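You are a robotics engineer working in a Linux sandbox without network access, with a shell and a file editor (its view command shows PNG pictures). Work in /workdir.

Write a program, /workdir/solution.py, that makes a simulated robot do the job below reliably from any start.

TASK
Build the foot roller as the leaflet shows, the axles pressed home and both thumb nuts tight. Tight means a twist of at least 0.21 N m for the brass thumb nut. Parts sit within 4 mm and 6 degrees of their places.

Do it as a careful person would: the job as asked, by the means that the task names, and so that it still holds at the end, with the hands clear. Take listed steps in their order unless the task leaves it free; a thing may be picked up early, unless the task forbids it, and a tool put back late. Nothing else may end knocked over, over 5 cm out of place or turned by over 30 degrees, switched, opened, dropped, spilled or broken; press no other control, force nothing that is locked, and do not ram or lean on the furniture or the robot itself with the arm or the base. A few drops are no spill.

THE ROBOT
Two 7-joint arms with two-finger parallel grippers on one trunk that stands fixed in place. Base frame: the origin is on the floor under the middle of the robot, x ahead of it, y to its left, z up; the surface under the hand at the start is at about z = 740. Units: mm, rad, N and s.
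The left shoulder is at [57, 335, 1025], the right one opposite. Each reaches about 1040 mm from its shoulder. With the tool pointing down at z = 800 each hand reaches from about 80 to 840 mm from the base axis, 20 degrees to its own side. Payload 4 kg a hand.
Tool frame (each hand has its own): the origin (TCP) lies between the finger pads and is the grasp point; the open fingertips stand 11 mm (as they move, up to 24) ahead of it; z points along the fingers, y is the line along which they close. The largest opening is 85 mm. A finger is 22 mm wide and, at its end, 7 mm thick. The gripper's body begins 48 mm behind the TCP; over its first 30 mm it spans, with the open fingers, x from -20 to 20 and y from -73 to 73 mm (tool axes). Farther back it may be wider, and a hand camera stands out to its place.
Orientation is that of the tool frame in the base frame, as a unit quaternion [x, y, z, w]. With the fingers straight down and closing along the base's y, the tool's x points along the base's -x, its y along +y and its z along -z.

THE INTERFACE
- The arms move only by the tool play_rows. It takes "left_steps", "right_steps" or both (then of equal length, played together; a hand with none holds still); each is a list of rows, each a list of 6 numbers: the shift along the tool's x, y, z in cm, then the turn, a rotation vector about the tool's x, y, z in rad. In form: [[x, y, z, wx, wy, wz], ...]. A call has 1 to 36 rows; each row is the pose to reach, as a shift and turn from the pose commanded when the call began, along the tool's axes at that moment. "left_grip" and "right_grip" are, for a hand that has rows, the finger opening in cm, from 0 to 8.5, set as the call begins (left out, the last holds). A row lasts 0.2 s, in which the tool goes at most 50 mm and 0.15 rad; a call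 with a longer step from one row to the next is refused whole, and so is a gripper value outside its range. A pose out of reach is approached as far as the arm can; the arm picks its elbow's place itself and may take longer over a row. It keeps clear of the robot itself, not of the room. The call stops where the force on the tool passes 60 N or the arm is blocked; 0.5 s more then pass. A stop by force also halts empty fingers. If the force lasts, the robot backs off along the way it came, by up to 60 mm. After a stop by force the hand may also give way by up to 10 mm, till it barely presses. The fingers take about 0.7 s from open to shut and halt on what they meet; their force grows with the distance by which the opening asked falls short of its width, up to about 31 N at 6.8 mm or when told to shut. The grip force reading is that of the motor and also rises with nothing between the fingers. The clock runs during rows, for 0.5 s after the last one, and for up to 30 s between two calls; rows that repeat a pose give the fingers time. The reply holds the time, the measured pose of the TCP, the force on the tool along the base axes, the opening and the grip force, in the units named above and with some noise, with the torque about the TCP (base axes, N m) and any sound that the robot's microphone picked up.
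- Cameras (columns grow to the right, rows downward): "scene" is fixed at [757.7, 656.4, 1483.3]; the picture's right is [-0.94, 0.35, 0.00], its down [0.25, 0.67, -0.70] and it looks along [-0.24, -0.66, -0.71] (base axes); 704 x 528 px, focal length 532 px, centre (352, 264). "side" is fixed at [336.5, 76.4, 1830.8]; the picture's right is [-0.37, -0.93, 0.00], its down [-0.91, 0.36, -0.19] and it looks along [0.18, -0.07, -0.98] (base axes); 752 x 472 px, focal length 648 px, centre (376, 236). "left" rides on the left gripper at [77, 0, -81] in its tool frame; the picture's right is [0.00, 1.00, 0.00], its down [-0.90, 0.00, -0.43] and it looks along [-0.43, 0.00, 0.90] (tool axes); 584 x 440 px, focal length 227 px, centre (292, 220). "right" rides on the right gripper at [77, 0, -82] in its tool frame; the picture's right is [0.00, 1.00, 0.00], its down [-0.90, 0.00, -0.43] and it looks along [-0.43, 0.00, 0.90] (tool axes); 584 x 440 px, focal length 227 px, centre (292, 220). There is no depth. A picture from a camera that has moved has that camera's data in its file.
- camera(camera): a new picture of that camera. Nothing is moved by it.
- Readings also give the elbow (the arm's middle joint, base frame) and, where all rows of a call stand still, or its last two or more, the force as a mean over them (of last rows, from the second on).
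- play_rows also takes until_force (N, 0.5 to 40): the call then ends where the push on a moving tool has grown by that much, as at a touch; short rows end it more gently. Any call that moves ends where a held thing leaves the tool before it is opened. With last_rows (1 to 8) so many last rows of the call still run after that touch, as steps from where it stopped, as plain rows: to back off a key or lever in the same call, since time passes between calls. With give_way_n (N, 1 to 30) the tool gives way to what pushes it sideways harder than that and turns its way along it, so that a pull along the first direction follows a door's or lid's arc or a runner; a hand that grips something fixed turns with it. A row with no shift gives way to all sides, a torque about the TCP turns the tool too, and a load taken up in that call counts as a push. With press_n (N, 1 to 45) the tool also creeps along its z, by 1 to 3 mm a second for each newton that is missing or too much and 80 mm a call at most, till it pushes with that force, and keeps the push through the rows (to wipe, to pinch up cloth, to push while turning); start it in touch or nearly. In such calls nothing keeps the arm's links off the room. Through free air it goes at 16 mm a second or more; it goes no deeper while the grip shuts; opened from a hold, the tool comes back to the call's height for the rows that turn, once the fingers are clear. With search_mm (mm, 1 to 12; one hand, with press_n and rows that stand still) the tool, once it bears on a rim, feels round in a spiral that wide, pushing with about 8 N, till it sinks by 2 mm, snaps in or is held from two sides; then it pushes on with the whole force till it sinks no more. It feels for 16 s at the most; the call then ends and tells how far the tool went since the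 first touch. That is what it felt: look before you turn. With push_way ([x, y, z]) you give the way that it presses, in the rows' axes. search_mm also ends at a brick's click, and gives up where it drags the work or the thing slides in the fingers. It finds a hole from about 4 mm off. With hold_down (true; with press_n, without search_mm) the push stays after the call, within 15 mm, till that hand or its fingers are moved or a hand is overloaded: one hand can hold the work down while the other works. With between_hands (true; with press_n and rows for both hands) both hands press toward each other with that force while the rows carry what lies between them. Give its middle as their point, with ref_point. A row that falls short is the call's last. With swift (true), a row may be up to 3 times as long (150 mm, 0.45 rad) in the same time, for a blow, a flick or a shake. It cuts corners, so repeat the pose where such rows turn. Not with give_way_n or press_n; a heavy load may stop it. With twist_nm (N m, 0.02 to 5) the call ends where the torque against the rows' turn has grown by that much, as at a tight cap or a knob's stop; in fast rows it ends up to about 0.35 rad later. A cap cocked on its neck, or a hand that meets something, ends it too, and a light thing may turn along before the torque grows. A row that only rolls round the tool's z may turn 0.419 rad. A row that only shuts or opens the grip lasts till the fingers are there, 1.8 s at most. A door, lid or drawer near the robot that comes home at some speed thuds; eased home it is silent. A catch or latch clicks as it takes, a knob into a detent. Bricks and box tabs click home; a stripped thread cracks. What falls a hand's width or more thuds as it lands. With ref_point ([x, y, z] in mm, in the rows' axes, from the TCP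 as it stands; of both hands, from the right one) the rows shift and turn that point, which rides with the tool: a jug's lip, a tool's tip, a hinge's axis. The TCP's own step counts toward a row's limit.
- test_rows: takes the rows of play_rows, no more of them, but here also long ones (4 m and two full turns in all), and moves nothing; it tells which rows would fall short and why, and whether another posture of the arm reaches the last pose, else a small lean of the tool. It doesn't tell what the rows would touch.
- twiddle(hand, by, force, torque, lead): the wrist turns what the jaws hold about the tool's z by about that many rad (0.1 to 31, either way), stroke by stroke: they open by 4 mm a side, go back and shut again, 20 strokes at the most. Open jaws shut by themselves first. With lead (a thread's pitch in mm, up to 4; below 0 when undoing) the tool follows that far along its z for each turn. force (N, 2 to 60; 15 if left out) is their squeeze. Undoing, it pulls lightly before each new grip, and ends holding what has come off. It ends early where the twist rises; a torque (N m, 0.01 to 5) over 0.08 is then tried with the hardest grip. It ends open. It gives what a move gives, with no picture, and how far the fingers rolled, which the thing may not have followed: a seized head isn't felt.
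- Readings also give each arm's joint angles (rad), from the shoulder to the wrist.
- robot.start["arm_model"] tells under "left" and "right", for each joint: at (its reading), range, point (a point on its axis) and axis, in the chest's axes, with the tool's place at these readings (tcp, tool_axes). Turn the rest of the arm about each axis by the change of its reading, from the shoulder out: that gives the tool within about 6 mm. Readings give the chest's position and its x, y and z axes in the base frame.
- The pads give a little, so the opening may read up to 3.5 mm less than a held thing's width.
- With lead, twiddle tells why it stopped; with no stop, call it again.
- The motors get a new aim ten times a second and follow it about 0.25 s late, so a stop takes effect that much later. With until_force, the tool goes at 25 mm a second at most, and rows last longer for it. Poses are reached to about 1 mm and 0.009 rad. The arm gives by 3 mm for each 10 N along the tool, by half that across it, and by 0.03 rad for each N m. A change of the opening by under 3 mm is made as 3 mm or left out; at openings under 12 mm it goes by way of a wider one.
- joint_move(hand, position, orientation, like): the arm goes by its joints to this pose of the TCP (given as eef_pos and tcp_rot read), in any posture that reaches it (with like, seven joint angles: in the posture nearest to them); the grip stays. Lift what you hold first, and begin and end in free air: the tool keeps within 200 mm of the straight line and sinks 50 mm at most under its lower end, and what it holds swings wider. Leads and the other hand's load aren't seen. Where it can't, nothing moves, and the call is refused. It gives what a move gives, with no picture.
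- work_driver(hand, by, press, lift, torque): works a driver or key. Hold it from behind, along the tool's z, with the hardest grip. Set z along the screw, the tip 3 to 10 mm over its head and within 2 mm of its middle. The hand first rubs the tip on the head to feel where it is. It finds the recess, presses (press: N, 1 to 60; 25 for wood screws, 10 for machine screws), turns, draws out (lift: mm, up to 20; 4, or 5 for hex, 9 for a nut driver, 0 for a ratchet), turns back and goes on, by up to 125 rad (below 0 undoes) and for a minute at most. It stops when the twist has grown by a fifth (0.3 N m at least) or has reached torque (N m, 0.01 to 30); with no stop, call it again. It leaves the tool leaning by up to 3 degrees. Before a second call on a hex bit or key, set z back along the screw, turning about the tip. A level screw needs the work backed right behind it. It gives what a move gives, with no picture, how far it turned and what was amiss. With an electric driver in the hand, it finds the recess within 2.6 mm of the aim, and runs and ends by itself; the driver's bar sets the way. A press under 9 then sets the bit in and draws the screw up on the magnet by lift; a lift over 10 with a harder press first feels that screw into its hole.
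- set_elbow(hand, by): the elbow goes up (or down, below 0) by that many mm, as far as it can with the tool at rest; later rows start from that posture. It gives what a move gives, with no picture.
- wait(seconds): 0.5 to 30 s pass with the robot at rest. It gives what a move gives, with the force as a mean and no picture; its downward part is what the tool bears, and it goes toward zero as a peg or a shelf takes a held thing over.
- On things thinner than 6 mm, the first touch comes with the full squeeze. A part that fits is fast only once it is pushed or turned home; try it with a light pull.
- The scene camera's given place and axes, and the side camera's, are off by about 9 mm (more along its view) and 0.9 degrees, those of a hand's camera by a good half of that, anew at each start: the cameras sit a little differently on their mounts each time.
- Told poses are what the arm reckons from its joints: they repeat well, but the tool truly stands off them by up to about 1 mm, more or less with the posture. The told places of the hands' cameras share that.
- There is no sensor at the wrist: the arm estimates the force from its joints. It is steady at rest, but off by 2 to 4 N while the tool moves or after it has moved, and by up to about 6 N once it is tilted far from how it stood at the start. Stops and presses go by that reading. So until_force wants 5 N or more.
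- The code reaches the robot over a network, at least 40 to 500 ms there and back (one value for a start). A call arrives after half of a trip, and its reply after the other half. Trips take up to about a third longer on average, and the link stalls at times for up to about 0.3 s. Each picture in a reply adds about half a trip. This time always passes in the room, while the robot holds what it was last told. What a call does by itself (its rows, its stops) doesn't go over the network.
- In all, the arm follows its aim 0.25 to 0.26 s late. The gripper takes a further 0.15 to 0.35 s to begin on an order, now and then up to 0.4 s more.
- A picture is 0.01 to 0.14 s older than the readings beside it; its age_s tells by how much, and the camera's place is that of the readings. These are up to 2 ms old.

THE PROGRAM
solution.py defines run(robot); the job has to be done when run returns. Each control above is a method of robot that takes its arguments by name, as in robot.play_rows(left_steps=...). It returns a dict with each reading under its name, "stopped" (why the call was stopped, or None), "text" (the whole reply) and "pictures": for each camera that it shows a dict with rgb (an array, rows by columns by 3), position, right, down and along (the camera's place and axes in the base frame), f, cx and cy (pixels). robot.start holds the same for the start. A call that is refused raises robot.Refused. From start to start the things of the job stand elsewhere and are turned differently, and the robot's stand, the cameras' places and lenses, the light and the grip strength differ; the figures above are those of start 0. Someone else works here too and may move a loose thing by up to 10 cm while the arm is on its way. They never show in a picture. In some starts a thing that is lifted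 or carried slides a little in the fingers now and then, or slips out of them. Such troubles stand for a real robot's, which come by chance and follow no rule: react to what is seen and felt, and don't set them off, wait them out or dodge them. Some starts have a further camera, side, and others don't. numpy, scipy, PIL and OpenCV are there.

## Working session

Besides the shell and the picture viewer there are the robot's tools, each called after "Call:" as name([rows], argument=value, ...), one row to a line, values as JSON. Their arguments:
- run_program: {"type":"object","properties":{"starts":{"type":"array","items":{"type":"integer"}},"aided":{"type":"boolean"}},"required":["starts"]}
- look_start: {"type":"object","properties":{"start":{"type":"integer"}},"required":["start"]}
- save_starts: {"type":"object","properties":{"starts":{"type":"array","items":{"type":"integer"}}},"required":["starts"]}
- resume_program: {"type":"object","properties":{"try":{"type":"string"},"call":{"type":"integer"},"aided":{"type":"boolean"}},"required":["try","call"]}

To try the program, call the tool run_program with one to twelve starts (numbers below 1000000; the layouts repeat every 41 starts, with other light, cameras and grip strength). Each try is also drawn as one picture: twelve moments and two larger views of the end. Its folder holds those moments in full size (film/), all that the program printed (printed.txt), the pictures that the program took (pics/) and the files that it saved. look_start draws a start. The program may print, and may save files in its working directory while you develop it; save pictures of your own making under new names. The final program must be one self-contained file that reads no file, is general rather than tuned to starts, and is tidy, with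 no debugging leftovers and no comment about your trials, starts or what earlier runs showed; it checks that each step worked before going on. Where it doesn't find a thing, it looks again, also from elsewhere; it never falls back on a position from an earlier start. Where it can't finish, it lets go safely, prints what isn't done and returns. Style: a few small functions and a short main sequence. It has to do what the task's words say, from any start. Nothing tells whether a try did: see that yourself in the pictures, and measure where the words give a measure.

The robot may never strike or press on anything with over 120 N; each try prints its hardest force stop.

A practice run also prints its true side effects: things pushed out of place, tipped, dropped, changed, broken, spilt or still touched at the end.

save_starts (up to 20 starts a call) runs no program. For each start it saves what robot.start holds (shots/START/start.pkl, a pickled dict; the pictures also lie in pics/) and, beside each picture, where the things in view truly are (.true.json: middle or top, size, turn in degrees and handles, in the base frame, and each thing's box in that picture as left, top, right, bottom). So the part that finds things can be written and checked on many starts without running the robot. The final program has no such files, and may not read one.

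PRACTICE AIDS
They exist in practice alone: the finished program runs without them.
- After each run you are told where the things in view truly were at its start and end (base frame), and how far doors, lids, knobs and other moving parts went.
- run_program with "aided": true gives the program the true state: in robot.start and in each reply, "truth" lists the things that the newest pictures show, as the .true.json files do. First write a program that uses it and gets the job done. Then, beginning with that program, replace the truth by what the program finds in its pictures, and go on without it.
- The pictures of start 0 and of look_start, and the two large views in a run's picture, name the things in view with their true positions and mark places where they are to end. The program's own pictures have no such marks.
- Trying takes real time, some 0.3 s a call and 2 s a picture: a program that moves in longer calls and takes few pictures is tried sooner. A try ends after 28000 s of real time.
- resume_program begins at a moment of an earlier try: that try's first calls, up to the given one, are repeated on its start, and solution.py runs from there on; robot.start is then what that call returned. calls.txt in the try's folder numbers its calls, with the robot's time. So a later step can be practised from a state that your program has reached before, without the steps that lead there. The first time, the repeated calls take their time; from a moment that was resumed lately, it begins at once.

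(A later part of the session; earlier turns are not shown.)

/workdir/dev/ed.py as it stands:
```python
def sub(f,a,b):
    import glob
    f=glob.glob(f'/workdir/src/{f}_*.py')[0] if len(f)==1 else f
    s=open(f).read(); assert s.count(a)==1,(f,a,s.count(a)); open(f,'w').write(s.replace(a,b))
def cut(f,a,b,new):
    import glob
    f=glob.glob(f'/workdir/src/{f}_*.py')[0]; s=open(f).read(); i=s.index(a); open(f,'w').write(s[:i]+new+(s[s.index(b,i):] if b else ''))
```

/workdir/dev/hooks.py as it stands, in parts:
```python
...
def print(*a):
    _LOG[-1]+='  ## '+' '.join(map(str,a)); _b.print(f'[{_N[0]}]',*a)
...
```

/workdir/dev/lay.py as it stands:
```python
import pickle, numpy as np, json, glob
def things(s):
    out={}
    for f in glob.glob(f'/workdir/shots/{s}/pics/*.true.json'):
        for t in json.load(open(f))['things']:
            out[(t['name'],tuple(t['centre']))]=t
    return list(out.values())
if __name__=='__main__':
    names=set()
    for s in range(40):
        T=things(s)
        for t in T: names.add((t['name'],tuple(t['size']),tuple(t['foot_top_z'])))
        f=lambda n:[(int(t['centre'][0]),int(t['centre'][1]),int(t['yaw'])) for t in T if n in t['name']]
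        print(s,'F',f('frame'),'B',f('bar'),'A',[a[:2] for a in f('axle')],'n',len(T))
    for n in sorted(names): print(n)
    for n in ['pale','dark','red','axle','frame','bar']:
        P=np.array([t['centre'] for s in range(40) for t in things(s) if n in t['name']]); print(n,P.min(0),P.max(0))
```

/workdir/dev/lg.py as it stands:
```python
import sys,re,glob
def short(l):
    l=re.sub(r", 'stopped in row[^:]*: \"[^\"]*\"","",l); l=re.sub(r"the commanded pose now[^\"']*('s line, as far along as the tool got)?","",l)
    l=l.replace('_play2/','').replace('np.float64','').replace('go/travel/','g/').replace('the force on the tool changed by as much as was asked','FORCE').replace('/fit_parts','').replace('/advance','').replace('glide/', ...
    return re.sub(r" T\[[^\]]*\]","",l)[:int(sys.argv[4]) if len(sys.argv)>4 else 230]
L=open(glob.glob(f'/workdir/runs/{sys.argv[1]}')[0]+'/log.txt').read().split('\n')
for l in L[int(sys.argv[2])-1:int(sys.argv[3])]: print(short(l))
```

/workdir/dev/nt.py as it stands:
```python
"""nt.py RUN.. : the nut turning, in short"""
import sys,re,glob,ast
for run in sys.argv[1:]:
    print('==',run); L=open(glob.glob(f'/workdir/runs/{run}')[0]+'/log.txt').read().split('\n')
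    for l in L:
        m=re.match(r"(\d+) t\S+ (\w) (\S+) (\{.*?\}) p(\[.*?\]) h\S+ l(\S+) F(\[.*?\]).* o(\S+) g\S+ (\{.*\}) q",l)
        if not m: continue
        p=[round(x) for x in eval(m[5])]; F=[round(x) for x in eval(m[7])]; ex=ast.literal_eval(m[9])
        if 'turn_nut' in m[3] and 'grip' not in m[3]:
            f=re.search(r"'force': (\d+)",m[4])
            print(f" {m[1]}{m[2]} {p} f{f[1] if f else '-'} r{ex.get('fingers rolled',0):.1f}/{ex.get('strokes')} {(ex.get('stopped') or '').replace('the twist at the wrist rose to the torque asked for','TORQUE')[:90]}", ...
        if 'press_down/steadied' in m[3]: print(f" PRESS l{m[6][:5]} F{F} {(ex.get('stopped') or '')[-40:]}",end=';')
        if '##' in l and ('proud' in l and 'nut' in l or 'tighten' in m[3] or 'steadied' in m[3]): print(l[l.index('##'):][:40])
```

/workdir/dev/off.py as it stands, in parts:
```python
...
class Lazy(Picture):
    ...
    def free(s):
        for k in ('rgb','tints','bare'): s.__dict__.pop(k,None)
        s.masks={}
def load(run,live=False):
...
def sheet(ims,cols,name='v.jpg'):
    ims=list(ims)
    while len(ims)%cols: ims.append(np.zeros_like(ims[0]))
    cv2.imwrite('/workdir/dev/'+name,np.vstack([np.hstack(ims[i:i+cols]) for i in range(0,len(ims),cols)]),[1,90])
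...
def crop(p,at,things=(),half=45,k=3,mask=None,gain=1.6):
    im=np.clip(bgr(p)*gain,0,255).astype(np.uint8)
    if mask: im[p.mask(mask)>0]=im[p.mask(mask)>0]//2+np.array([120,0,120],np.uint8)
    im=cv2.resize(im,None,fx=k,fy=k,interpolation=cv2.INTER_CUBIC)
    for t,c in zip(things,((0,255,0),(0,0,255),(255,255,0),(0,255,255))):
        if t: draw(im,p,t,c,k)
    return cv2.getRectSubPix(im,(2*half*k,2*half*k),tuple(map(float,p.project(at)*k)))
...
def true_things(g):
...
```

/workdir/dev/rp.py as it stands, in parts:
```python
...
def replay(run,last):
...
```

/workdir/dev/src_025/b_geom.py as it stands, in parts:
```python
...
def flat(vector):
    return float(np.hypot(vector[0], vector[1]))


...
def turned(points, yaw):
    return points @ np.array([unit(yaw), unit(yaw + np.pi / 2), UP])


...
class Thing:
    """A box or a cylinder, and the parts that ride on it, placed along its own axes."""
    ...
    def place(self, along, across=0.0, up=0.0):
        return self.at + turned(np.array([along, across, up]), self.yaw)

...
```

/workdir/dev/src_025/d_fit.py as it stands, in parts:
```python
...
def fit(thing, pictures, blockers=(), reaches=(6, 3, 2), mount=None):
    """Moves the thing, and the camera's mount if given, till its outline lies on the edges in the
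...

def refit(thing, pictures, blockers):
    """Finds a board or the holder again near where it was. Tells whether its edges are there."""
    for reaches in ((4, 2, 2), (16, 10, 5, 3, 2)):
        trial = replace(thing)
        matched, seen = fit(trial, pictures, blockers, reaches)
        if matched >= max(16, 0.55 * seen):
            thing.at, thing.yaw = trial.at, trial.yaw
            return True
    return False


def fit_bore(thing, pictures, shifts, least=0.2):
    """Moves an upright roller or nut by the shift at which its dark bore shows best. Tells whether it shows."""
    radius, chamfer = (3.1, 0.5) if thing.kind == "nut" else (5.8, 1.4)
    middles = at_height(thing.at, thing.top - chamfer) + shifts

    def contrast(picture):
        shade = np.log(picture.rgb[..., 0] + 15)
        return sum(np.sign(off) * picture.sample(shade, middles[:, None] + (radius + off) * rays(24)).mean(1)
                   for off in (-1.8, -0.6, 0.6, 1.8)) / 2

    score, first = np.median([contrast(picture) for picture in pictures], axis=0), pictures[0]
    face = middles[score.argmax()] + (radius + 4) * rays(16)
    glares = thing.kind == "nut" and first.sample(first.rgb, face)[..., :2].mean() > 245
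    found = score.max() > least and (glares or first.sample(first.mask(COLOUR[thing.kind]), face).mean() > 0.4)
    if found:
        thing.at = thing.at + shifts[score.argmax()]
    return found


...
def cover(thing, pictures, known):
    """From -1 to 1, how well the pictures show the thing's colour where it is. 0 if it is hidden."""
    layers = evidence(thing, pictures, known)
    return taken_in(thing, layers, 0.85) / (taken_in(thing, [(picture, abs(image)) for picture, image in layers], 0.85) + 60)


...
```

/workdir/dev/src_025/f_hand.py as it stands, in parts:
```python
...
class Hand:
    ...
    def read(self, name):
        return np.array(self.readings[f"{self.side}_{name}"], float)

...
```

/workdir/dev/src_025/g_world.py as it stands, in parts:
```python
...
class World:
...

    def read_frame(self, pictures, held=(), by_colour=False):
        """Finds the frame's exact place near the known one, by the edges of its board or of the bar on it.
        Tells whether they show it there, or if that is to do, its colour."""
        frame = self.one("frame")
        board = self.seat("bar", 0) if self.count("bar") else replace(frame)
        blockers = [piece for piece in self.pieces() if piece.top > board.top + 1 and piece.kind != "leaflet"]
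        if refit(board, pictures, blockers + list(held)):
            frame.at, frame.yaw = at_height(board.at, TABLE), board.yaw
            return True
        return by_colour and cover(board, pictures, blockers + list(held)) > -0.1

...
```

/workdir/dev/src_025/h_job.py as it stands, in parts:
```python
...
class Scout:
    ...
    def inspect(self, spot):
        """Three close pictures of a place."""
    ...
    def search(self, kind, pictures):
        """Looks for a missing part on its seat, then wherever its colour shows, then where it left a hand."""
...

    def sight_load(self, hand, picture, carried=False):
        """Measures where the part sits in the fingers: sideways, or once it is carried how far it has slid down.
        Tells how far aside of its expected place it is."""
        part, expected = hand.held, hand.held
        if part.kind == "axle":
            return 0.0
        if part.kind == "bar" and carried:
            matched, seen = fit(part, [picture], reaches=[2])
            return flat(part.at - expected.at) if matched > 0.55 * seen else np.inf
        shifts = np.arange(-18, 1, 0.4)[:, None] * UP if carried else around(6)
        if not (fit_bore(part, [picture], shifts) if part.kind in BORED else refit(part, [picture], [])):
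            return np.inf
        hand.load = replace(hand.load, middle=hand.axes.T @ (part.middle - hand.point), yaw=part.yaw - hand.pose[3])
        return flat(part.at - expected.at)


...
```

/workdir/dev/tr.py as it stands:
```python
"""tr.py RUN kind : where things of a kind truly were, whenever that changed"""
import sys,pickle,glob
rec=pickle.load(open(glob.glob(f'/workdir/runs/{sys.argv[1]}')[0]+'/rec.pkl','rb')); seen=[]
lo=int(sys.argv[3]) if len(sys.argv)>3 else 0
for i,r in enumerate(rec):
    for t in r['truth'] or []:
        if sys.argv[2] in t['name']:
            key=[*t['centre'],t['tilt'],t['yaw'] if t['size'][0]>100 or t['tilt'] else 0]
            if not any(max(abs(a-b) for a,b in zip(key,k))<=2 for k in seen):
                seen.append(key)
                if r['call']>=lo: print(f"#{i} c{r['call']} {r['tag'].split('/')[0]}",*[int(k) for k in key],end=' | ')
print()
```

```bash
cd /workdir && python3 dev/lg.py 025_start46 72 96 250 | sed -e 's/ q\[.*\]//'; python3 dev/tr.py 025_start46 axle 60 | cut -c1-1500
```

```text
72 t181.2 r grip/pick {'right_grip': 0.0} p[606.2, -373.2, 870.4] h-0.074 l-0.006 F[-0.2, -1.2, 1.5] o9.9 g24.8
73 look #20 SL axle carried=False 0.00 dz0.0
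74 t183.0 r rise/go/travel p[605.9, -373.2, 927.0] h-0.074 l-0.006 F[2.0, -1.0, -1.1] o9.6 g24.9
75 t185.7 r g/mount p[555.1, -134.4, 1038.5] h0.649 l-0.003 F[0.8, -1.2, 0.1] o9.6 g24.9
76 t187.0 r g/mount p[558.4, -135.3, 1038.8] h0.639 l-0.001 F[1.6, -1.0, -0.9] o9.6 g25.0
77 t188.8 r g/mount p[556.7, -133.8, 902.9] h0.647 l0.004 F[1.5, -1.2, 0.2] o9.6 g24.5
78 look #21 SL axle carried=True 0.00 dz0.0
79 t190.5 r mount p[555.2, -134.6, 900.1] h0.639 l-0.002 F[1.5, 0.3, -0.4] o9.6 g24.7
80 t193.0 r feel/<genexpr>/lower_onto/mount {'until_force': 8} p[555.6, -134.4, 887.3] h0.647 l0.003 F[0.9, 0.3, -0.1] o9.6 g24.9
81 t195.0 r feel/<genexpr>/lower_onto/mount {'until_force': 8} p[556.1, -134.3, 882.4] h0.639 l-0.003 F[0.7, -1.2, 6.8] o9.6 g24.9
82 t212.1 r press_down/lower_onto/mount {'press_n': 8, 'push_way': [0.0025280249479833353, -0.0012710180854864747, 0.9999959967934318], 'search_mm': 5} p[552.5, -130.8, 880.7] h0.637 l-0.002 F[1.3, -3.3, 7.9] o9.6 g25.0 {'the right tool went since th
83 t214.0 r feel/lower_onto/mount {'until_force': 8} p[554.4, -131.1, 880.7] h0.641 l0.011 F[0.7, -1.5, 0.0] o9.6 g25.2 {'stopped': "stopped in row 5 (right hand): FORCE; "}
84 t231.5 r press_down/lower_onto/mount {'press_n': 8, 'push_way': [-0.010751558976051527, 0.0006460936835841198, 0.9999419915887804], 'search_mm': 5} p[551.7, -135.4, 879.2] h0.641 l0.022 F[3.6, -1.0, 7.9] o9.6 g24.9 {'the right tool went since the 
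85 t233.2 r feel/lower_onto/mount {'until_force': 8} p[553.0, -135.3, 879.1] h0.641 l0.013 F[1.3, -1.2, 0.8] o9.6 g25.0 {'stopped': "stopped in row 4 (right hand): FORCE; "}
86 t250.6 r press_down/lower_onto/mount {'press_n': 8, 'push_way': [-0.013279713082987704, 0.0019142469378549826, 0.9999099883885021], 'search_mm': 5} p[550.9, -140.4, 877.5] h0.641 l0.025 F[2.3, 0.3, 6.2] o9.6 g25.3 {'the right tool went since the f
87 t252.4 r feel/lower_onto/mount {'until_force': 8} p[551.8, -139.5, 877.5] h0.637 l0.016 F[1.3, -0.4, 0.3] o9.6 g24.7 {'stopped': "stopped in row 4 (right hand): FORCE; "}
88 t256.4 r feel/mount {'until_force': 40} p[555.4, -137.1, 877.2] h0.639 l0.030 F[0.1, -0.2, 20.6] o9.6 g24.9
89 t258.3 r grip/let_go/mount {'right_grip': 2.16} p[555.4, -137.1, 877.1] h0.639 l0.028 F[0.4, -0.6, -0.7] o21.6 g0.1
90 t259.8 r rise/go/travel p[553.1, -139.3, 914.5] h0.639 l0.013 F[2.1, -0.1, 0.6] o21.6 g0.1
91 t260.8 r rise/go/travel p[554.8, -137.1, 928.0] h0.639 l0.023 F[1.2, -0.9, 0.6] o21.6 g0.1
92 t262.6 r g/look_from {'right_grip': 8.5} p[555.6, -134.2, 947.5] h0.645 l0.008 F[1.3, -1.6, 0.7] o85.1 g0.1
93 look #22
94 t265.0 r approach/press_on/_po2 {'right_grip': 0.0} p[556.2, -134.3, 936.4] h0.645 l-0.003 F[0.5, -0.9, 0.0] o0.0 g13.1
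95 t266.3 r press_on/_po2/press_home p[556.2, -134.1, 917.7] h0.645 l-0.003 F[1.1, -1.4, -0.5] o0.0 g12.5
96 t273.3 r feel/press_on/_po2/press_home {'until_force': 40} p[555.9, -133.9, 887.3] h0.645 l0.008 F[0.3, -2.2, -0.3] o0.0 g13.1  ## proud -15.6 {('axle', -1): 0.0}  ## Trouble: an axle does not go home.
#19 c69 pick 567 -98 813 0 0 | #21 c78 mount 557 -134 845 1 -153 | #22 c93 look_from 547 -161 820 20 -154 | #45 c157 mount 580 -55 844 0 0 | #46 c167 look_from 581 -54 813 0 0 | #70 c230 pick 549 -162 821 19 -158 | #71 c234 mount 582 -57 813 0 0 | #71 c234 mount 558 -132 854 19 -156 | #71 c234 mount 568 -101 813 0 0 | #72 c244 look_from 485 -134 745 90 138 | #86 c292 pick 677 -206 745 90 -42 | #101 c343 pick 642 -254 745 90 -172 | #119 c406 pick 692 -176 745 90 -50 | #134 c457 pick 702 -179 806 0 0 | #137 c466 mount 555 -146 844 0 0 | #138 c477 pick 555 -146 813 0 0 | #206 c729 mount 585 -57 813 0 0 | #206 c729 mount 571 -102 813 0 0 | #209 c757 look_from 588 -58 813 0 0 | #209 c757 look_from 559 -147 813 0 0 | #217 c807 look_from 592 -58 813 0 0 | #217 c807 look_from 564 -148 813 0 0 | #217 c807 look_from 578 -103 813 0 0 | #226 c845 look_from 597 -59 813 0 0 | #226 c845 look_from 569 -148 813 0 0 | #226 c845 look_from 583 -104 813 0 0 | 
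```

```bash
cd /workdir && python3 dev/lg.py 025_start46 56 66 300 | sed -e 's/ q\[.*\]//; s/.push_way[^]]*\]//'; python3 dev/tr.py 025_start46 frame | cut -c1-900; python3 dev/lg.py 025_start46 234 239 150 | sed -e 's/ q\[.*\]//; s/.push_way[^]]*\]//'
```

```text
56 t123.2 r g/mount p[570.3, -90.1, 927.0] h0.450 l0.001 F[1.1, -1.0, 0.1] o9.6 g24.7
57 t124.5 r g/mount p[571.5, -90.6, 902.1] h0.441 l-0.001 F[1.2, -0.8, 0.4] o9.6 g24.8
58 look #18 SL axle carried=True 0.00 dz0.0
59 t126.1 r mount p[571.5, -90.6, 901.2] h0.441 l-0.001 F[1.3, -0.2, 0.1] o9.6 g24.5
60 t128.2 r feel/<genexpr>/lower_onto/mount {'until_force': 8} p[572.7, -89.7, 898.7] h0.450 l0.001 F[-0.1, -0.3, 1.0] o9.6 g24.9 {'stopped': "stopped in row 6 (right hand): FORCE; "}
61 t145.7 r press_down/lower_onto/mount {'press_n': 8, , 'search_mm': 5} p[567.9, -93.5, 895.9] h0.448 l0.011 F[-0.6, -1.5, 8.8] o9.6 g24.8 {'the right tool went since the first touch': [-4.2, -3.7, -2.6]} q[0.4, 0.7, 0.0,
62 t147.0 r feel/lower_onto/mount {'until_force': 8} p[567.7, -93.5, 893.5] h0.448 l0.006 F[-0.2, -2.0, -2.7] o9.6 g24.8 {'stopped': "stopped in row 2 (right hand): FORCE; ", 'heard': 'snap'}
63 t164.5 r press_down/lower_onto/mount {'press_n': 8, , 'search_mm': 5} p[566.2, -98.0, 889.0] h0.448 l0.010 F[1.1, -1.9, 9.2] o9.6 g24.3 {'the right tool went since the first touch': [-0.9, -4.8, -4.5]} q[0.4, 0.7, 0.0
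64 t166.6 r feel/lower_onto/mount {'until_force': 8} p[567.9, -97.4, 872.3] h0.448 l0.008 F[0.2, -1.3, 15.4] o9.6 g24.3
65 t168.5 r grip/let_go/mount {'right_grip': 2.16} p[567.9, -97.4, 872.4] h0.448 l0.008 F[0.1, -0.3, 0.3] o21.6 g0.1
66 t170.5 r rise/go/travel p[564.6, -97.5, 915.7] h0.448 l-0.006 F[1.5, -1.1, -0.2] o21.6 g0.0
#0 c7 look_from 572 -89 817 0 72 | #19 c69 pick 567 -98 817 0 73 | #71 c234 mount 568 -101 817 0 72 | #206 c729 mount 571 -102 817 0 73 | #217 c807 look_from 578 -103 817 0 72 | #226 c845 look_from 583 -104 817 0 72 | 
234 look #71 SL axle carried=True 0.00 dz0.0
235 t509.3 r mount p[554.4, -144.1, 901.3] h1.152 l-0.002 F[2.0, 0.3, 0.1] o9.6 g25.3
236 t511.8 r feel/<genexpr>/lower_onto/mount {'until_force': 8} p[554.7, -143.9, 889.0] h1.153 l0.006 F[0.9, 0.0, 0.2] o9.6 g25.0 q[0.6, 0.7, 0.4, 1.5
237 t513.9 r feel/<genexpr>/lower_onto/mount {'until_force': 8} p[554.4, -143.8, 878.6] h1.153 l-0.002 F[1.4, 0.4, 0.6] o9.6 g24.8 q[0.6, 0.7, 0.4, 1.
238 t516.1 r feel/lower_onto/mount {'until_force': 8} p[554.7, -144.6, 872.6] h1.153 l0.002 F[-0.9, -0.7, 8.0] o9.6 g24.5 q[0.6, 0.7, 0.4, 1.5, -0.3, 
239 t520.2 r feel/mount {'until_force': 40} p[555.3, -146.3, 865.6] h1.153 l0.003 F[-3.4, -5.0, 19.1] o9.6 g24.8
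```

```bash
cd /workdir && cat > dev/t36.py <<'E'
import sys; sys.path.insert(0,'/workdir/dev')
from off import *
P,m=load('025_start46',True); ims=[]
for i in (18,21,22,71):
    p=P[i]; fr=[t for t in true_things([p]) if t.kind=='frame'][0]
    ims.append(cv2.resize(crop(p,fr.at,[fr],half=200,k=2,gain=1.2),(450,450)))
sheet(ims,4)
E
OMP_NUM_THREADS=1 python3 dev/t36.py
```

```text
(no output)
```

View /workdir/dev/v.jpg

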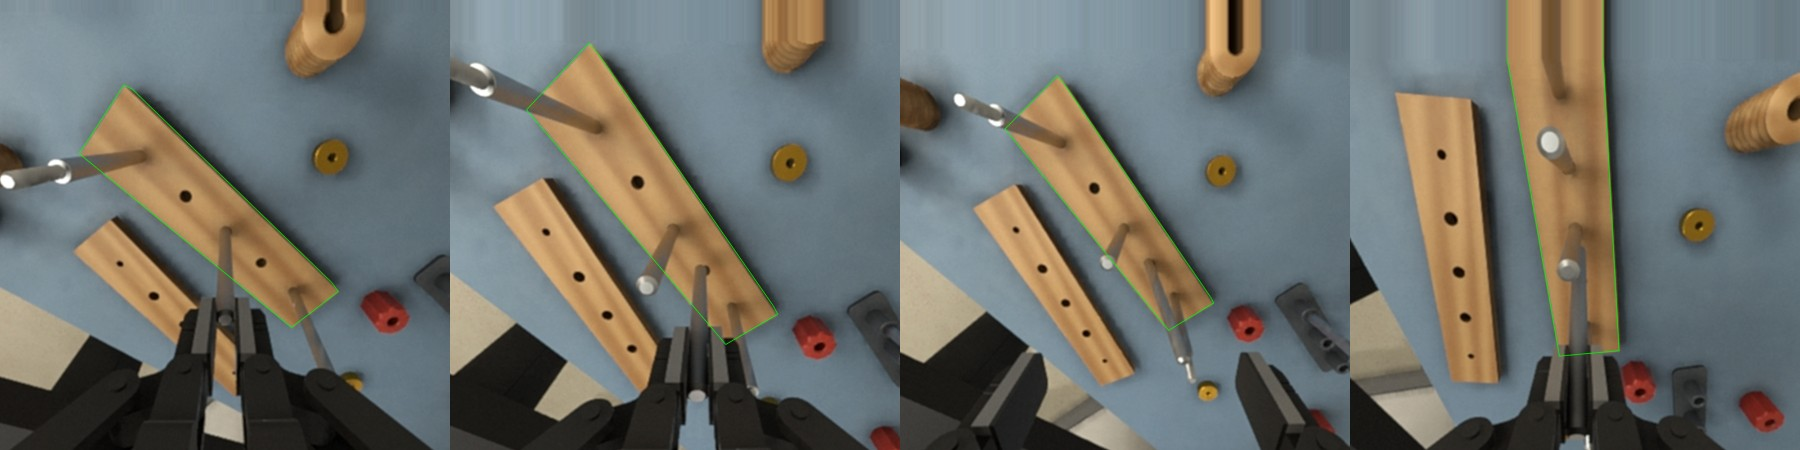

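```bash
cd /workdir && cat > dev/t37.py <<'E'
"""records refit calls of a replayed run"""
import sys; sys.path.insert(0,'/workdir/dev')
import off,inspect,io,contextlib
from off import *
import rp
def ser(t): return (t.kind,t.at.copy(),t.yaw,t.size,t.pitch)
old=off.refit
for run in sys.argv[1:]:
    R=[]
    def refit2(thing,pictures,blockers):
        a=ser(thing); r=old(thing,pictures,blockers)
        R.append(dict(before=a,after=ser(thing),ok=r,pics=[p.index for p in pictures],bl=[ser(b) for b in blockers],by='/'.join(f.function for f in inspect.stack(0)[1:4])))
        if len(pictures)==1 and 'sight_load' not in R[-1]['by']: pictures[0].free()
        return r
    off.refit=refit2; out=io.StringIO()
    with contextlib.redirect_stdout(out): job=rp.replay(run,9999)if 0 else rp.replay(run,len(open(f'/workdir/runs/{run}/log.txt').read().split('\n'))-3)
    pickle.dump(R,open(f'/workdir/dev/refit_{run}.pkl','wb')); print(run,job.rb.n,len(R),sum(not r['ok'] for r in R),[l[:90] for l in out.getvalue().split('\n') if 'DIV' in l],flush=True)
    del job
E
export OMP_NUM_THREADS=1; time (for s in 52 49 66 75; do timeout 280 python3 dev/t37.py 025_start$s; done > /tmp/a.txt 2>&1 &  for s in 77 63 67 62; do timeout 280 python3 dev/t37.py 025_start$s; done > /tmp/b.txt 2>&1; wait); cat /tmp/a.txt /tmp/b.txt | tail -20
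```

```text
 PRESS l-0.45 F[-2, -2, 25] ; 597l [385, 22, 910] f60 r0.2/2 TORQUE;## proud 1.0 {('nut', 2): 51.8}  ## The 
025_start75 608 52 0 []
== 025_start77
 427r [455, -21, 913] f- r9.4/4 ; PRESS l-0.30 F[-4, 4, 24] ; 435r [458, -22, 912] f15 r12.9/5 ; 436r [458, -23, 911] f15 r12.6/5 ; 437r [458, -22, 912] f15 r2.9/4 TORQUE;## proud 0.8 {('nut', -2): 37.8}
 479l [645, -8, 913] f- r9.4/5 ; PRESS l-0.46 F[-6, -7, 23] ; 488l [646, -7, 911] f15 r15.4/6 ; 489l [647, -7, 911] f15 r12.6/5 ; 490l [646, -7, 910] f15 r0.9/2 TORQUE;## proud 1.3 {('nut', 2): 38.3}  ## The 
025_start77 501 47 2 []
== 025_start63
 391r [625, -174, 914] f- r9.4/4 ; PRESS l0.623 F[-5, 8, 25] ; 399r [626, -175, 914] f15 r12.6/5 ; 400r [625, -175, 913] f15 r12.6/5 ; 401r [625, -176, 913] f15 r8.7/7 ; 402r [625, -175, 915] f15 r10.1/5 ; 403r [624, -178, 920] f60 r6.5/4 the grip shut on nothing;## Trouble: the fingers have lost the nu
 PRESS l0.464 F[-6, 8, 25] ; 443r [625, -178, 910] f60 r9.2/7 ;## proud 1.0 {('nut', -2): 69.1}
 495r [435, -174, 913] f- r9.4/4 ; PRESS l0.770 F[-7, 5, 24] ; 503r [438, -175, 913] f15 r13.3/5 ; 504r [439, -175, 912] f15 r12.6/5 ; 505r [437, -174, 912] f15 r2.6/3 it turns too hard, or the strokes slip, at about 0.39 N m;## proud 1.0 {('nut', 2): 37.9}  ## The 
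025_start63 517 46 1 []
== 025_start67
 427l [571, 47, 913] f- r9.4/4 ; PRESS l-0.46 F[-5, -1, 26] ; 436l [572, 48, 911] f15 r12.6/5 ; 437l [573, 48, 909] f15 r12.6/5 ; 438l [572, 49, 909] f15 r3.8/5 TORQUE;## proud 1.1 {('nut', 2): 38.4}
 491r [517, -131, 913] f- r9.4/5 ; PRESS l-0.45 F[-4, 8, 26] ; 499r [519, -131, 913] f15 r15.5/6 ; 500r [517, -131, 913] f15 r12.6/5 ; 501r [516, -131, 916] f15 r4.4/6 TORQUE;## proud 0.9 {('nut', -2): 41.9}  ## The
025_start67 512 43 1 []
== 025_start62
 449r [591, -36, 913] f- r9.4/4 ; PRESS l0.609 F[-5, 5, 22] ; 457r [592, -36, 912] f15 r12.6/5 ; 458r [591, -38, 910] f15 r15.7/6 ; 459r [591, -38, 910] f15 r0.0/2 TORQUE;## proud 1.3 {('nut', -2): 37.7}
 500l [433, 58, 914] f- r9.4/4 ; PRESS l-0.44 F[-6, -2, 25] ; 508l [435, 57, 912] f15 r13.1/5 ; 509l [434, 58, 912] f15 r12.6/5 ; 510l [435, 57, 912] f15 r2.6/3 TORQUE;## Trouble: the right hand was stopped i
 PRESS l-0.30 F[-5, -2, 25] ; 548l [436, 59, 910] f15 r0.5/2 TORQUE;## proud 0.5 {('nut', 2): 38.2}  ## The 
025_start62 559 55 0 []
real	3m1.535s
user	5m28.504s
sys	0m3.494s
```

```bash
cd /workdir && for a in "44 553 564" "67 345 356"; do set -- $a; python3 dev/lg.py 025_start$1 $2 $3 300 | sed -e 's/ q\[.*//; s/.push_way[^]]*\]//; s/stopped in row//; s/feel.<genexpr>.//; s/{.until_force.: 8}//'; done;  python3 dev/lg.py 024_start63 571 578 300 | sed -e 's/ q\[.*//; s/.push_way[^]]*\]//; s/feel.<genexpr>.//; s/{.until_force.: 8}//'
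```

```text
553 t1033.5 l feel/pick  p[677.8, 60.6, 765.8] h-0.417 l0.000 F[0.0, 0.8, 0.3] o39.6 g0.0
554 t1034.9 l grip/pick {'left_grip': 0.0} p[678.1, 60.8, 765.6] h-0.417 l0.000 F[-0.5, 1.1, 0.5] o27.6 g30.9
555 look #154 SL nut carried=False 0.60 dz0.0
556 t1036.1 l rise/go/travel p[677.5, 61.1, 853.3] h-0.417 l0.006 F[-0.2, 0.3, -1.1] o27.6 g31.4
557 t1037.8 l g/mount p[587.2, 126.0, 940.7] h-0.374 l-0.005 F[0.0, -0.3, 0.8] o27.6 g31.0
558 look #155 SL nut carried=True 0.00 dz-0.8
559 t1038.8 l mount p[588.3, 126.2, 939.9] h-0.374 l0.004 F[-1.0, -0.4, 0.4] o27.6 g31.0
560 t1041.0 l lower_onto/mount  p[587.1, 126.5, 925.7] h-0.374 l0.002 F[-0.7, 0.4, -0.3] o27.6 g30.6
561 t1043.1 l lower_onto/mount  p[587.4, 126.1, 919.4] h-0.374 l0.004 F[-2.4, 0.6, 2.8] o27.6 g30.6
562 t1060.7 l press_down/lower_onto/mount {'press_n': 8, , 'search_mm': 3} p[583.0, 125.2, 913.0] h-0.390 l0.011 F[-0.1, -4.7, 9.3] o26.9 g30.5 {'the left tool went since the first touch': [-3.8, -0.9, -1.5]}
563 t1062.3 l feel/lower_onto/mount  p[583.1, 125.2, 912.9] h-0.399 l0.001 F[1.3, -3.7, 7.1] o26.9 g31.5
564 look #156 SL nut carried=False 2.56 dz0.0  ## Trouble: the nut does not go onto its seat.
345 t663.7 r feel/pick  p[666.6, -162.7, 765.0] h0.540 l-0.004 F[0.2, 0.3, -0.8] o40.8 g0.1
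346 t665.5 r grip/pick {'right_grip': 0.0} p[666.4, -162.5, 765.8] h0.540 l-0.002 F[1.2, -0.8, -0.5] o27.5 g26.7
347 look #91 SL nut carried=False 0.42 dz0.0
348 t667.7 r rise/go/travel p[666.1, -163.3, 827.4] h0.540 l-0.003 F[0.0, -0.4, -2.0] o27.5 g26.9
349 t669.9 r g/mount p[526.7, -130.1, 940.7] h0.409 l0.004 F[-0.1, 0.6, 0.7] o27.5 g26.2
350 look #92 SL nut carried=True 0.00 dz-0.8
351 t671.6 r mount p[527.5, -130.2, 939.8] h0.409 l-0.004 F[0.8, 0.5, -1.6] o27.5 g26.8
352 t674.2 r lower_onto/mount  p[527.3, -130.1, 926.4] h0.409 l-0.004 F[-0.6, 0.9, -0.9] o27.5 g26.7
353 t676.4 r lower_onto/mount  p[527.2, -130.9, 919.8] h0.409 l0.004 F[-1.3, -1.5, 2.3] o27.5 g26.9
354 t693.7 r press_down/lower_onto/mount {'press_n': 8, , 'search_mm': 3} p[525.0, -134.5, 913.5] h0.417 l0.013 F[3.7, -2.9, 5.1] o26.8 g26.6 {'the right tool went since the first touch': [-2.0, -3.5, -5.9]}
355 t695.5 r feel/lower_onto/mount  p[524.4, -134.0, 913.1] h0.405 l-0.004 F[3.2, -2.8, 8.7] o26.8 g26.7
356 look #93 SL nut carried=False 2.12 dz0.0  ## Trouble: the nut does not go onto its seat.
571 t1054.7 r g/mount p[430.0, -183.1, 940.0] h0.387 l0.007 F[0.5, 0.4, -2.0] o27.5 g25.7
572 look #159 SL nut carried=True 0.00 dz-0.0
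573 t1056.4 r mount p[430.7, -181.8, 939.5] h0.387 l-0.008 F[1.4, -1.2, -1.7] o27.5 g25.3
574 t1058.8 r lower_onto/mount  p[431.2, -182.1, 926.6] h0.387 l0.006 F[0.5, -0.8, -1.6] o27.5 g25.1
575 t1061.1 r lower_onto/mount  p[431.5, -182.2, 920.8] h0.387 l-0.001 F[1.6, -0.9, -0.8] o27.5 g25.7 {'stopped': "stopped in row 6 (right hand): FORCE; "}
576 t1079.0 r feel_round/lower_onto/mount {'press_n': 8, , 'search_mm': 3} p[430.8, -183.4, 914.3] h0.362 l0.006 F[3.1, -0.3, 5.5] o26.5 g25.3 {'the right tool went since the first touch': [-0.5, -1.2, -3.5]}
577 t1081.1 r feel/lower_onto/mount  p[430.8, -183.3, 914.3] h0.411 l0.005 F[1.7, 0.7, 6.7] o26.5 g25.6
578 look #160 SL nut carried=False 2.01 dz0.0  ## Trouble: the nut does not go onto its seat.
```

```bash
cd /workdir && mv dev/nt.py dev/nuts.py && rm -rf dev/__pycache__/nt.* && cat > dev/t38.py <<'E'
import sys; sys.path.insert(0,'/workdir/dev')
import off,time
from off import *
rng=np.random.default_rng(0); res={}; T=[]
for run in sys.argv[1:]:
    R=pickle.load(open(f'/workdir/dev/refit_{run}.pkl','rb')); P,m=load(run,True); line=[]
    for r in R:
        if 'sight_load' in r['by']: continue
        pics=[P[i] for i in r['pics']]; bl=[Thing(*b) for b in r['bl']]; a=Thing(*r['after']); mm=fit(replace(a),pics,bl,[2])
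        key=a.kind[0]+('S' if 'seated' in r['by'] else '')
        line.append(f"{key}{mm[0]}/{mm[1]}{'' if r['ok'] else '!'}")
        if r['ok']:
          for sh in (0,6,12,25,50,90):
            t=replace(a,at=a.place(sh*rng.choice([-1,1]),rng.normal(0,1))); t0=time.time(); ok=refit(t,pics,bl); T.append((sh,time.time()-t0))
            e=flat(t.at-a.at); c=res.setdefault((key,sh),[0,0,0]); c[0 if ok and e<1 else 1 if not ok else 2]+=1
            if sh==0 and e>=1: line[-1]+=f'<{e:.0f}>'
        for p in pics: p.free()
    if len(sys.argv)<4 and os.environ.get('V'): print(run,*line)
for k in sorted({k for k,_ in res}): print(k,*[f'{sh}:{v}' for (kk,sh),v in res.items() if kk==k])
T=np.array(T); print('cpu',T[T[:,0]==0,1].mean(),T[:,1].max())
E
export OMP_NUM_THREADS=1; V=1 python3 dev/t38.py 025_start77 025_start67 | tr -d ','
```

```text
025_start77 b405/408 h38/48 f52/52 h37/48 f63/63 h25/39 f27/27 f45/45 fS40/40 f40/40 fS35/35 f27/27 fS48/48 f24/24 fS45/45 f42/42 fS38/38 f39/40 fS40/40 f21/21 fS35/38 f14/14! fS25/25 f21/21 fS26/36 f18/21 fS20/28 f20/23 fS3/23! b136/136 b118/122 f25/28 f70/83 b354/354 f77/100 b136/136 b117/122 b45/67 bS55/77 b58/81 b60/78 b16/24 bS31/44 b62/71 b63/75
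025_start67 b406/408 h40/52 f80/80 h45/53 f57/57 h39/51 f52/52 f35/35 fS33/33 f44/44 fS44/46 f46/46 fS39/39 f42/42 fS43/43 f29/29 fS56/58 f31/32 fS37/39 f41/41 fS42/42 f41/41 fS38/39 f32/33 fS34/35 f30/31 fS29/30 f27/28 fS26/30 f70/95 b136/136 b107/110 b65/71 b197/255 b16/21! bS21/27 b86/88 b84/87 b27/38 bS49/52 b74/88 b77/87
b 0:[22 0 0] 6:[21 1 0] 12:[19 3 0] 25:[2 17 3] 50:[0 13 9] 90:[0 21 1]
bS 0:[4 0 0] 6:[4 0 0] 12:[1 2 1] 25:[0 3 1] 50:[0 4 0] 90:[0 4 0]
f 0:[31 0 0] 6:[13 0 18] 12:[3 0 28] 25:[4 5 22] 50:[0 12 19] 90:[0 18 13]
fS 0:[21 0 0] 6:[3 0 18] 12:[0 0 21] 25:[2 0 19] 50:[0 2 19] 90:[0 11 10]
h 0:[6 0 0] 6:[3 0 3] 12:[3 0 3] 25:[0 3 3] 50:[0 6 0] 90:[0 6 0]
cpu 0.012602493876502627 0.08002591133117676
```

```bash
cd /workdir && cat > /tmp/e.py <<'E'
import sys; sys.path.insert(0,'/workdir/dev')
from ed import *
cut('d','def refit(thing, pictures, blockers):','def fit_bore(','''def refit(thing, pictures, blockers, slide=0):
    """Finds a board or the holder again near where it was, or up to so far along its length from there, which its
    long edges do not betray. Tells whether its edges are there."""
    def tried(start, along, reaches, doubt):
        trial = replace(start, at=start.place(along))
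        matched, seen = fit(trial, pictures, blockers, reaches)
        return matched - (seen - matched) / 2 - doubt, matched >= max(16, 0.55 * seen), trial

    trials = [tried(thing, 0, (4, 2, 2), 0), tried(thing, 0, (16, 10, 5, 3, 2), 2)]
    level = max(trials, key=lambda trial: trial[0])[2]
    trials += [tried(level, along, (5, 2, 2), 2 + abs(along) / 15) for along in range(-slide, slide + 1, 7) if along]
    _, found, best = max(trials, key=lambda trial: trial[0])
    if found:
        thing.at, thing.yaw = best.at, best.yaw
    return found


''')
sub('g','if refit(board, pictures, blockers + list(held)):','if refit(board, pictures, blockers + list(held), 98):')
sub('/workdir/dev/t38.py','ok=refit(t,pics,bl);','ok=refit(t,pics,bl,98);')
E
python3 /tmp/e.py; export OMP_NUM_THREADS=1; (V=1 timeout 570 python3 dev/t38.py 025_start77 > /tmp/a.txt & V=1 timeout 570 python3 dev/t38.py 025_start67 > /tmp/b.txt; wait); cat /tmp/a.txt /tmp/b.txt | tr -d ',' | sed -E 's/ [a-zS]+[0-9]+\/[0-9]+( |!)/ /g; s/ [a-zS]+[0-9]+\/[0-9]+( |!)/ /g'
```

```text
025_start77 h37/48 f45/45 f27/27 f42/42 f21/21  f18/21  f70/83 b117/122 b60/78 bS31/44<3> b63/75
b 0:[12 0 0] 6:[12 0 0] 12:[12 0 0] 25:[11 0 1] 50:[12 0 0] 90:[12 0 0]
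bS 0:[1 0 1] 6:[1 0 1] 12:[1 0 1] 25:[1 0 1] 50:[1 0 1] 90:[1 0 1]
f 0:[16 0 0] 6:[11 0 5] 12:[12 0 4] 25:[11 0 5] 50:[11 0 5] 90:[12 0 4]
fS 0:[10 0 0] 6:[6 0 4] 12:[7 0 3] 25:[7 0 3] 50:[9 0 1] 90:[8 0 2]
h 0:[3 0 0] 6:[3 0 0] 12:[3 0 0] 25:[3 0 0] 50:[3 0 0] 90:[3 0 0]
cpu 0.38915820454442224 0.9732353687286377
025_start67 h45/53 f35/35 f46/46 f29/29 f41/41 f32/33 f27/28 b107/110  b27/38 b77/87
b 0:[10 0 0] 6:[10 0 0] 12:[10 0 0] 25:[10 0 0] 50:[10 0 0] 90:[10 0 0]
bS 0:[2 0 0] 6:[2 0 0] 12:[2 0 0] 25:[2 0 0] 50:[2 0 0] 90:[2 0 0]
f 0:[15 0 0] 6:[13 0 2] 12:[13 0 2] 25:[13 0 2] 50:[13 0 2] 90:[13 0 2]
fS 0:[11 0 0] 6:[8 0 3] 12:[8 0 3] 25:[9 0 2] 50:[9 0 2] 90:[9 0 2]
h 0:[3 0 0] 6:[3 0 0] 12:[3 0 0] 25:[3 0 0] 50:[3 0 0] 90:[3 0 0]
cpu 0.360373194624738 0.9402704238891602
```

```bash
cd /workdir && cat > dev/t39.py <<'E'
import sys,pickle,glob,re,numpy as np
for d in sorted(glob.glob('/workdir/runs/02[0-9]_*')):
    try: rec=pickle.load(open(d+'/rec.pkl','rb')); L=open(d+'/log.txt').read().split('\n')
    except: continue
    last=None; out=[]
    for r in rec:
        for t in r['truth'] or []:
            if 'frame' in t['name']:
                y=np.radians(t['yaw']); u=np.array([np.cos(y),np.sin(y)]); c=np.array(t['centre'][:2]); e=np.array([c+94*u,c-94*u])
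                if last is not None and np.linalg.norm(e-last[0],axis=1).max()>4.5:
                    seg=' '.join(L[last[1]:r['call']])
                    if not re.search('lead_frame|turn_nut|twiddle|tighten|hold_frame',seg):
                        dd=c-last[0].mean(0); out.append(f"c{last[1]}-{r['call']}:{dd@u:.0f},{dd@[-u[1],u[0]]:.0f}{'s'*('search_mm' in seg)}{'D'*('slipped' in seg)}")
                last=(e,r['call'])
    if out: print(d[14:],*out)
E
python3 dev/t39.py; cat runs/02*/printed.txt | grep -o "the [a-z]* is not where" | sort | uniq -c
cat > dev/t40.py <<'E'
import sys; sys.path.insert(0,'/workdir/dev')
from off import *
for f in sorted(glob.glob('/workdir/dev/refit_*.pkl')):
    run=f[19:-4]; R=pickle.load(open(f,'rb')); P,m=load(run,True); line=[]
    for r in R:
        if 'sight_load' in r['by']: continue
        pics=[P[i] for i in r['pics']]; bl=[Thing(*b) for b in r['bl']]; a=Thing(*r['after']); mm=fit(replace(a),pics,bl,[2])
        t=Thing(*r['before']); ok=refit(t,pics,bl,98*('read_frame' in r['by'])); d=turned(t.at-a.at,-a.yaw)
        if not ok or not r['ok'] or flat(d)>.4 or mm[0]<.66*mm[1]:
            line.append(f"#{r['pics'][0]}{a.kind[0]}{'S'*('seated' in r['by'])}{mm[0]}/{mm[1]}{'' if r['ok'] else '!'}{'' if ok else '?'} c{cover(a,pics,bl):.1f} d{d[0]:.1f},{d[1]:.1f};")
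        for p in pics: p.free()
    print(run,*line,flush=True)
E
OMP_NUM_THREADS=1 timeout 550 python3 dev/t40.py
```

```text
020_start28 c361-367:3,-4s
020_start38 c360-366:2,5s c428-434:-1,4s
021_start31 c377-386:5,-1s
022_start17 c748-754:-0,2s
022_start18 c685-688:-171,-36
022_start24 c109-119:-6,-2 c169-180:-3,-6s
024_start63 c61-71:5,7s c578-587:10,1
025_start44 c558-564:2,2s c564-573:-11,-1
025_start46 c58-69:-10,2s
025_start62 c433-439:-1,3s
025_start67 c356-367:3,-6
025_start76 c151-163:-12,7s
025_start77 c327-336:1,5s
      7 the axle is not where
      2 the bar is not where
      7 the dark is not where
      1 the frame is not where
      1 the holder is not where
      1 the nut is not where
     11 the pale is not where
      1 the red is not where
025_start49
025_start52
025_start62 #131b44/68 c1.0 d0.0,0.0; #140b43/68 c1.0 d0.0,0.0;Traceback (most recent call last):
  File "/workdir/dev/t40.py", line 10, in <module>
    line.append(f"#{r['pics'][0]}{a.kind[0]}{'S'*('seated' in r['by'])}{mm[0]}/{mm[1]}{'' if r['ok'] else '!'}{'' if ok else '?'} c{cover(a,pics,bl):.1f} d{d[0]:.1f},{d[1]:.1f};")
                                                                                                                                    ~~~~~^^^^^^^^^^^
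  File "<string>", line 553, in cover
  File "<string>", line 531, in evidence
KeyError: 'holder'
```

```bash
cd /workdir && sed -i 's/c{cover(a,pics,bl):.1f}/c{0 if a.kind==HH else cover(a,pics,bl):.1f}/; s/^from off import \*/from off import *\nHH="holder"/' dev/t40.py && OMP_NUM_THREADS=1 timeout 550 python3 dev/t40.py; for d in runs/025_*; do echo -n "$(grep -c search_mm $d/log.txt) "; done; python3 dev/lg.py 025_start76 150 163 260 | sed -e 's/ q\[.*//; s/.push_way[^]]*\]//; s/stopped in row//; s/feel.<genexpr>.//; s/{.until_force.: 8}//'
```

```text
025_start49
025_start52
025_start62 #131b44/68 c1.0 d0.0,0.0; #140b43/68 c1.0 d0.0,0.0;
025_start63 #16h33/52 c0.0 d0.0,0.0; #22h34/52 c0.0 d0.0,0.0; #73f16/21 c0.9 d-7.0,0.0; #78f15/17!? c1.0 d0.0,0.0;
025_start66 #22h32/52 c0.0 d0.0,0.0;
025_start67 #108b16/21!? c1.0 d0.0,0.0;
025_start75
025_start77 #22h25/39 c0.0 d0.0,-0.1; #66f14/14!? c0.9 d0.0,0.0; #82fS3/23!? c0.7 d0.0,0.0; #115bS31/44 c0.9 d-3.0,-0.0;
2 7 1 1 1 2 2 1 1 2 5 3 150 t254.9 r g/mount p[493.0, -35.7, 902.3] h1.132 l0.001 F[0.1, -0.1, 2.2] o9.5 g33.3
151 look #46 SL axle carried=True 0.00 dz0.0
152 t256.2 r mount p[492.8, -36.2, 900.8] h1.124 l-0.006 F[-0.1, 1.9, 3.8] o9.5 g33.5
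153 t258.5 r lower_onto/mount  p[493.1, -35.9, 890.5] h1.124 l-0.005 F[-1.3, 0.2, 2.2] o9.5 g33.5 {'stopped': " 8 (right hand): FORCE; ", 'heard': 'snap'}
154 t275.8 r press_down/lower_onto/mount {'press_n': 8, , 'search_mm': 5} p[488.5, -38.5, 888.4] h1.122 l-0.001 F[1.4, -3.4, 10.3] o9.5 g34.2 {'the right tool went since the first tou
155 t277.1 r feel/lower_onto/mount  p[487.4, -37.8, 887.7] h1.124 l-0.002 F[-1.0, 0.5, -1.2] o9.5 g34.2 {'stopped': " 3 (right hand): FORCE; "}
156 t294.4 r press_down/lower_onto/mount {'press_n': 8, , 'search_mm': 5} p[485.5, -43.0, 885.1] h1.124 l0.007 F[3.5, 0.4, 9.3] o9.5 g33.6 {'the right tool went since the first touch'
157 t295.7 r feel/lower_onto/mount  p[485.9, -43.1, 884.9] h1.122 l0.003 F[-0.4, 0.6, 1.1] o9.5 g33.4 {'stopped': " 3 (right hand): FORCE; "}
158 t313.0 r press_down/lower_onto/mount {'press_n': 8, , 'search_mm': 5} p[485.7, -49.4, 883.4] h1.120 l0.014 F[3.2, 0.7, 7.8] o9.5 g33.5 {'the right tool went since the first touc
159 t314.3 r feel/lower_onto/mount  p[485.8, -49.2, 883.1] h1.122 l0.007 F[-1.0, 0.8, 1.8] o9.5 g33.9 {'stopped': " 3 (right hand): FORCE; "}
160 t315.6 r grip/let_go/mount {'right_grip': 2.15} p[485.8, -49.2, 883.1] h1.122 l0.007 F[-0.6, 1.5, 0.9] o21.7 g0.0
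161 t318.3 r rise/go/travel p[485.3, -48.9, 928.4] h1.122 l0.010 F[-1.4, 0.7, 1.0] o21.7 g0.1
162 t320.3 r g/pick {'right_grip': (4.9)} p[488.4, 157.3, 933.9] h0.849 l0.002 F[-0.1, -0.3, 0.9] o49.8 g0.1
163 look #47
```

```bash
cd /workdir && cat > /tmp/e.py <<'E'
import sys; sys.path.insert(0,'/workdir/dev')
from ed import *
cut('d','def refit(thing, pictures, blockers','def fit_bore(','''def refit(thing, pictures, blockers):
    """Finds a board or the holder again near where it was. Tells whether its edges are there.
    Its long edges also fit where it has slid along them, so such places are tried too."""
    def tried(start, along, reaches, doubt):
        trial = replace(start, at=start.place(along))
        matched, seen = fit(trial, pictures, blockers, reaches)
        return matched - (seen - matched) / 2 - doubt, matched, seen, trial

    trials = [tried(thing, 0, (4, 2, 2), 0), tried(thing, 0, (16, 10, 5, 3, 2), 5)]
    _, matched, seen, best = max(trials, key=lambda trial: trial[0])
    if seen - matched > 3:
        trials += [tried(best, along, (5, 2, 2), 5 + abs(along) / 15) for along in range(-49, 50, 7)]
        _, matched, seen, best = max(trials, key=lambda trial: trial[0])
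    if matched < max(16, 0.55 * seen):
        return False
    thing.at, thing.yaw = best.at, best.yaw
    return True


''')
sub('g','if refit(board, pictures, blockers + list(held), 98):','if refit(board, pictures, blockers + list(held)):')
sub('/workdir/dev/t38.py','ok=refit(t,pics,bl,98);','ok=refit(t,pics,bl);')
sub('/workdir/dev/t40.py',",98*('read_frame' in r['by']))",')')
sub('/workdir/dev/t40.py',"        if 'sight_load' in r['by']: continue\n",'')
E
python3 /tmp/e.py; export OMP_NUM_THREADS=1; (timeout 570 python3 dev/t38.py 025_start77 025_start67 025_start63 > /tmp/a.txt & timeout 570 python3 dev/t40.py > /tmp/b.txt; wait); cat /tmp/a.txt /tmp/b.txt | tr -d ','
```

```text
b 0:[34 0 0] 6:[33 0 1] 12:[33 0 1] 25:[33 1 0] 50:[33 0 1] 90:[0 17 17]
bS 0:[5 0 1] 6:[5 0 1] 12:[5 0 1] 25:[5 0 1] 50:[4 1 1] 90:[0 3 3]
f 0:[47 0 0] 6:[30 0 17] 12:[33 1 13] 25:[33 4 10] 50:[29 3 15] 90:[0 17 30]
fS 0:[32 0 0] 6:[16 0 16] 12:[23 0 9] 25:[16 1 15] 50:[14 2 16] 90:[0 5 27]
h 0:[9 0 0] 6:[9 0 0] 12:[9 0 0] 25:[9 0 0] 50:[8 1 0] 90:[0 9 0]
cpu 0.11415390484035015 0.5629515647888184
025_start49
025_start52
025_start62 #131b44/68 c1.0 d0.00.0; #140b43/68 c1.0 d0.00.0;
025_start63 #16h33/52 c0.0 d0.00.0; #22h34/52 c0.0 d0.00.0; #78f15/17!? c1.0 d0.00.0;
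025_start66 #22h32/52 c0.0 d0.00.0;
025_start67 #108b16/21!? c1.0 d0.00.0;
025_start75
025_start77 #22h25/39 c0.0 d0.00.0; #66f14/14!? c0.9 d0.00.0; #82fS3/23!? c0.7 d0.00.0; #115bS31/44 c0.9 d-3.0-0.0;
```

```bash
cd /workdir && python3 - <<'E'
import glob,re,numpy as np
for d in sorted(glob.glob('runs/025_*')):
    T=[];U=[]
    for l in open(d+'/log.txt'):
        m=re.search(r' l(\S+) F.* T(\[.*?\]) o',l)
        if m and abs(float(m[1]))<.05 and ('go/' in l): T.append(eval(m[2])[2])
        if m and 'turn_nut' in l: U.append(eval(m[2])[2])
    print(d[9:],np.round([np.mean(T),np.std(T),np.min(T),np.max(T)],2),np.round([np.std(U),min(U),max(U)],2),re.findall(r'about ([\d.]+) N m',open(d+'/log.txt').read()))
E
grep -ho "about [0-9.]* N m" runs/0[12]*/log.txt | sort | uniq -c
```

```text
start44 [ 0.08  0.07 -0.09  0.29] [0.04 0.04 0.17] []
start46 [ 0.09  0.13 -0.19  0.35] [ 0.1  -0.16  0.17] []
start49 [ 0.05  0.09 -0.25  0.28] [ 0.08 -0.11  0.15] ['0.41']
start52 [-0.01  0.09 -0.24  0.17] [ 0.09 -0.09  0.21] []
start61 [ 0.02  0.09 -0.2   0.27] [ 0.03 -0.03  0.07] []
start62 [ 0.02  0.09 -0.18  0.27] [ 0.09 -0.16  0.1 ] []
start63 [-0.03  0.08 -0.25  0.13] [ 0.09 -0.21  0.08] ['0.39']
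start66 [ 0.1   0.08 -0.11  0.41] [0.07 0.02 0.29] []
start67 [-0.02  0.12 -0.32  0.26] [ 0.13 -0.18  0.19] []
start75 [-0.01  0.09 -0.23  0.19] [ 0.06 -0.09  0.1 ] []
start76 [-0.04  0.09 -0.25  0.19] [ 0.09 -0.17  0.12] []
start77 [ 0.02  0.11 -0.18  0.23] [ 0.12 -0.18  0.19] []
      3 about 0.07 N m
      3 about 0.08 N m
      2 about 0.34 N m
      2 about 0.35 N m
      1 about 0.37 N m
      2 about 0.38 N m
      2 about 0.39 N m
      1 about 0.40 N m
      2 about 0.41 N m
      1 about 0.42 N m
      3 about 0.43 N m
```

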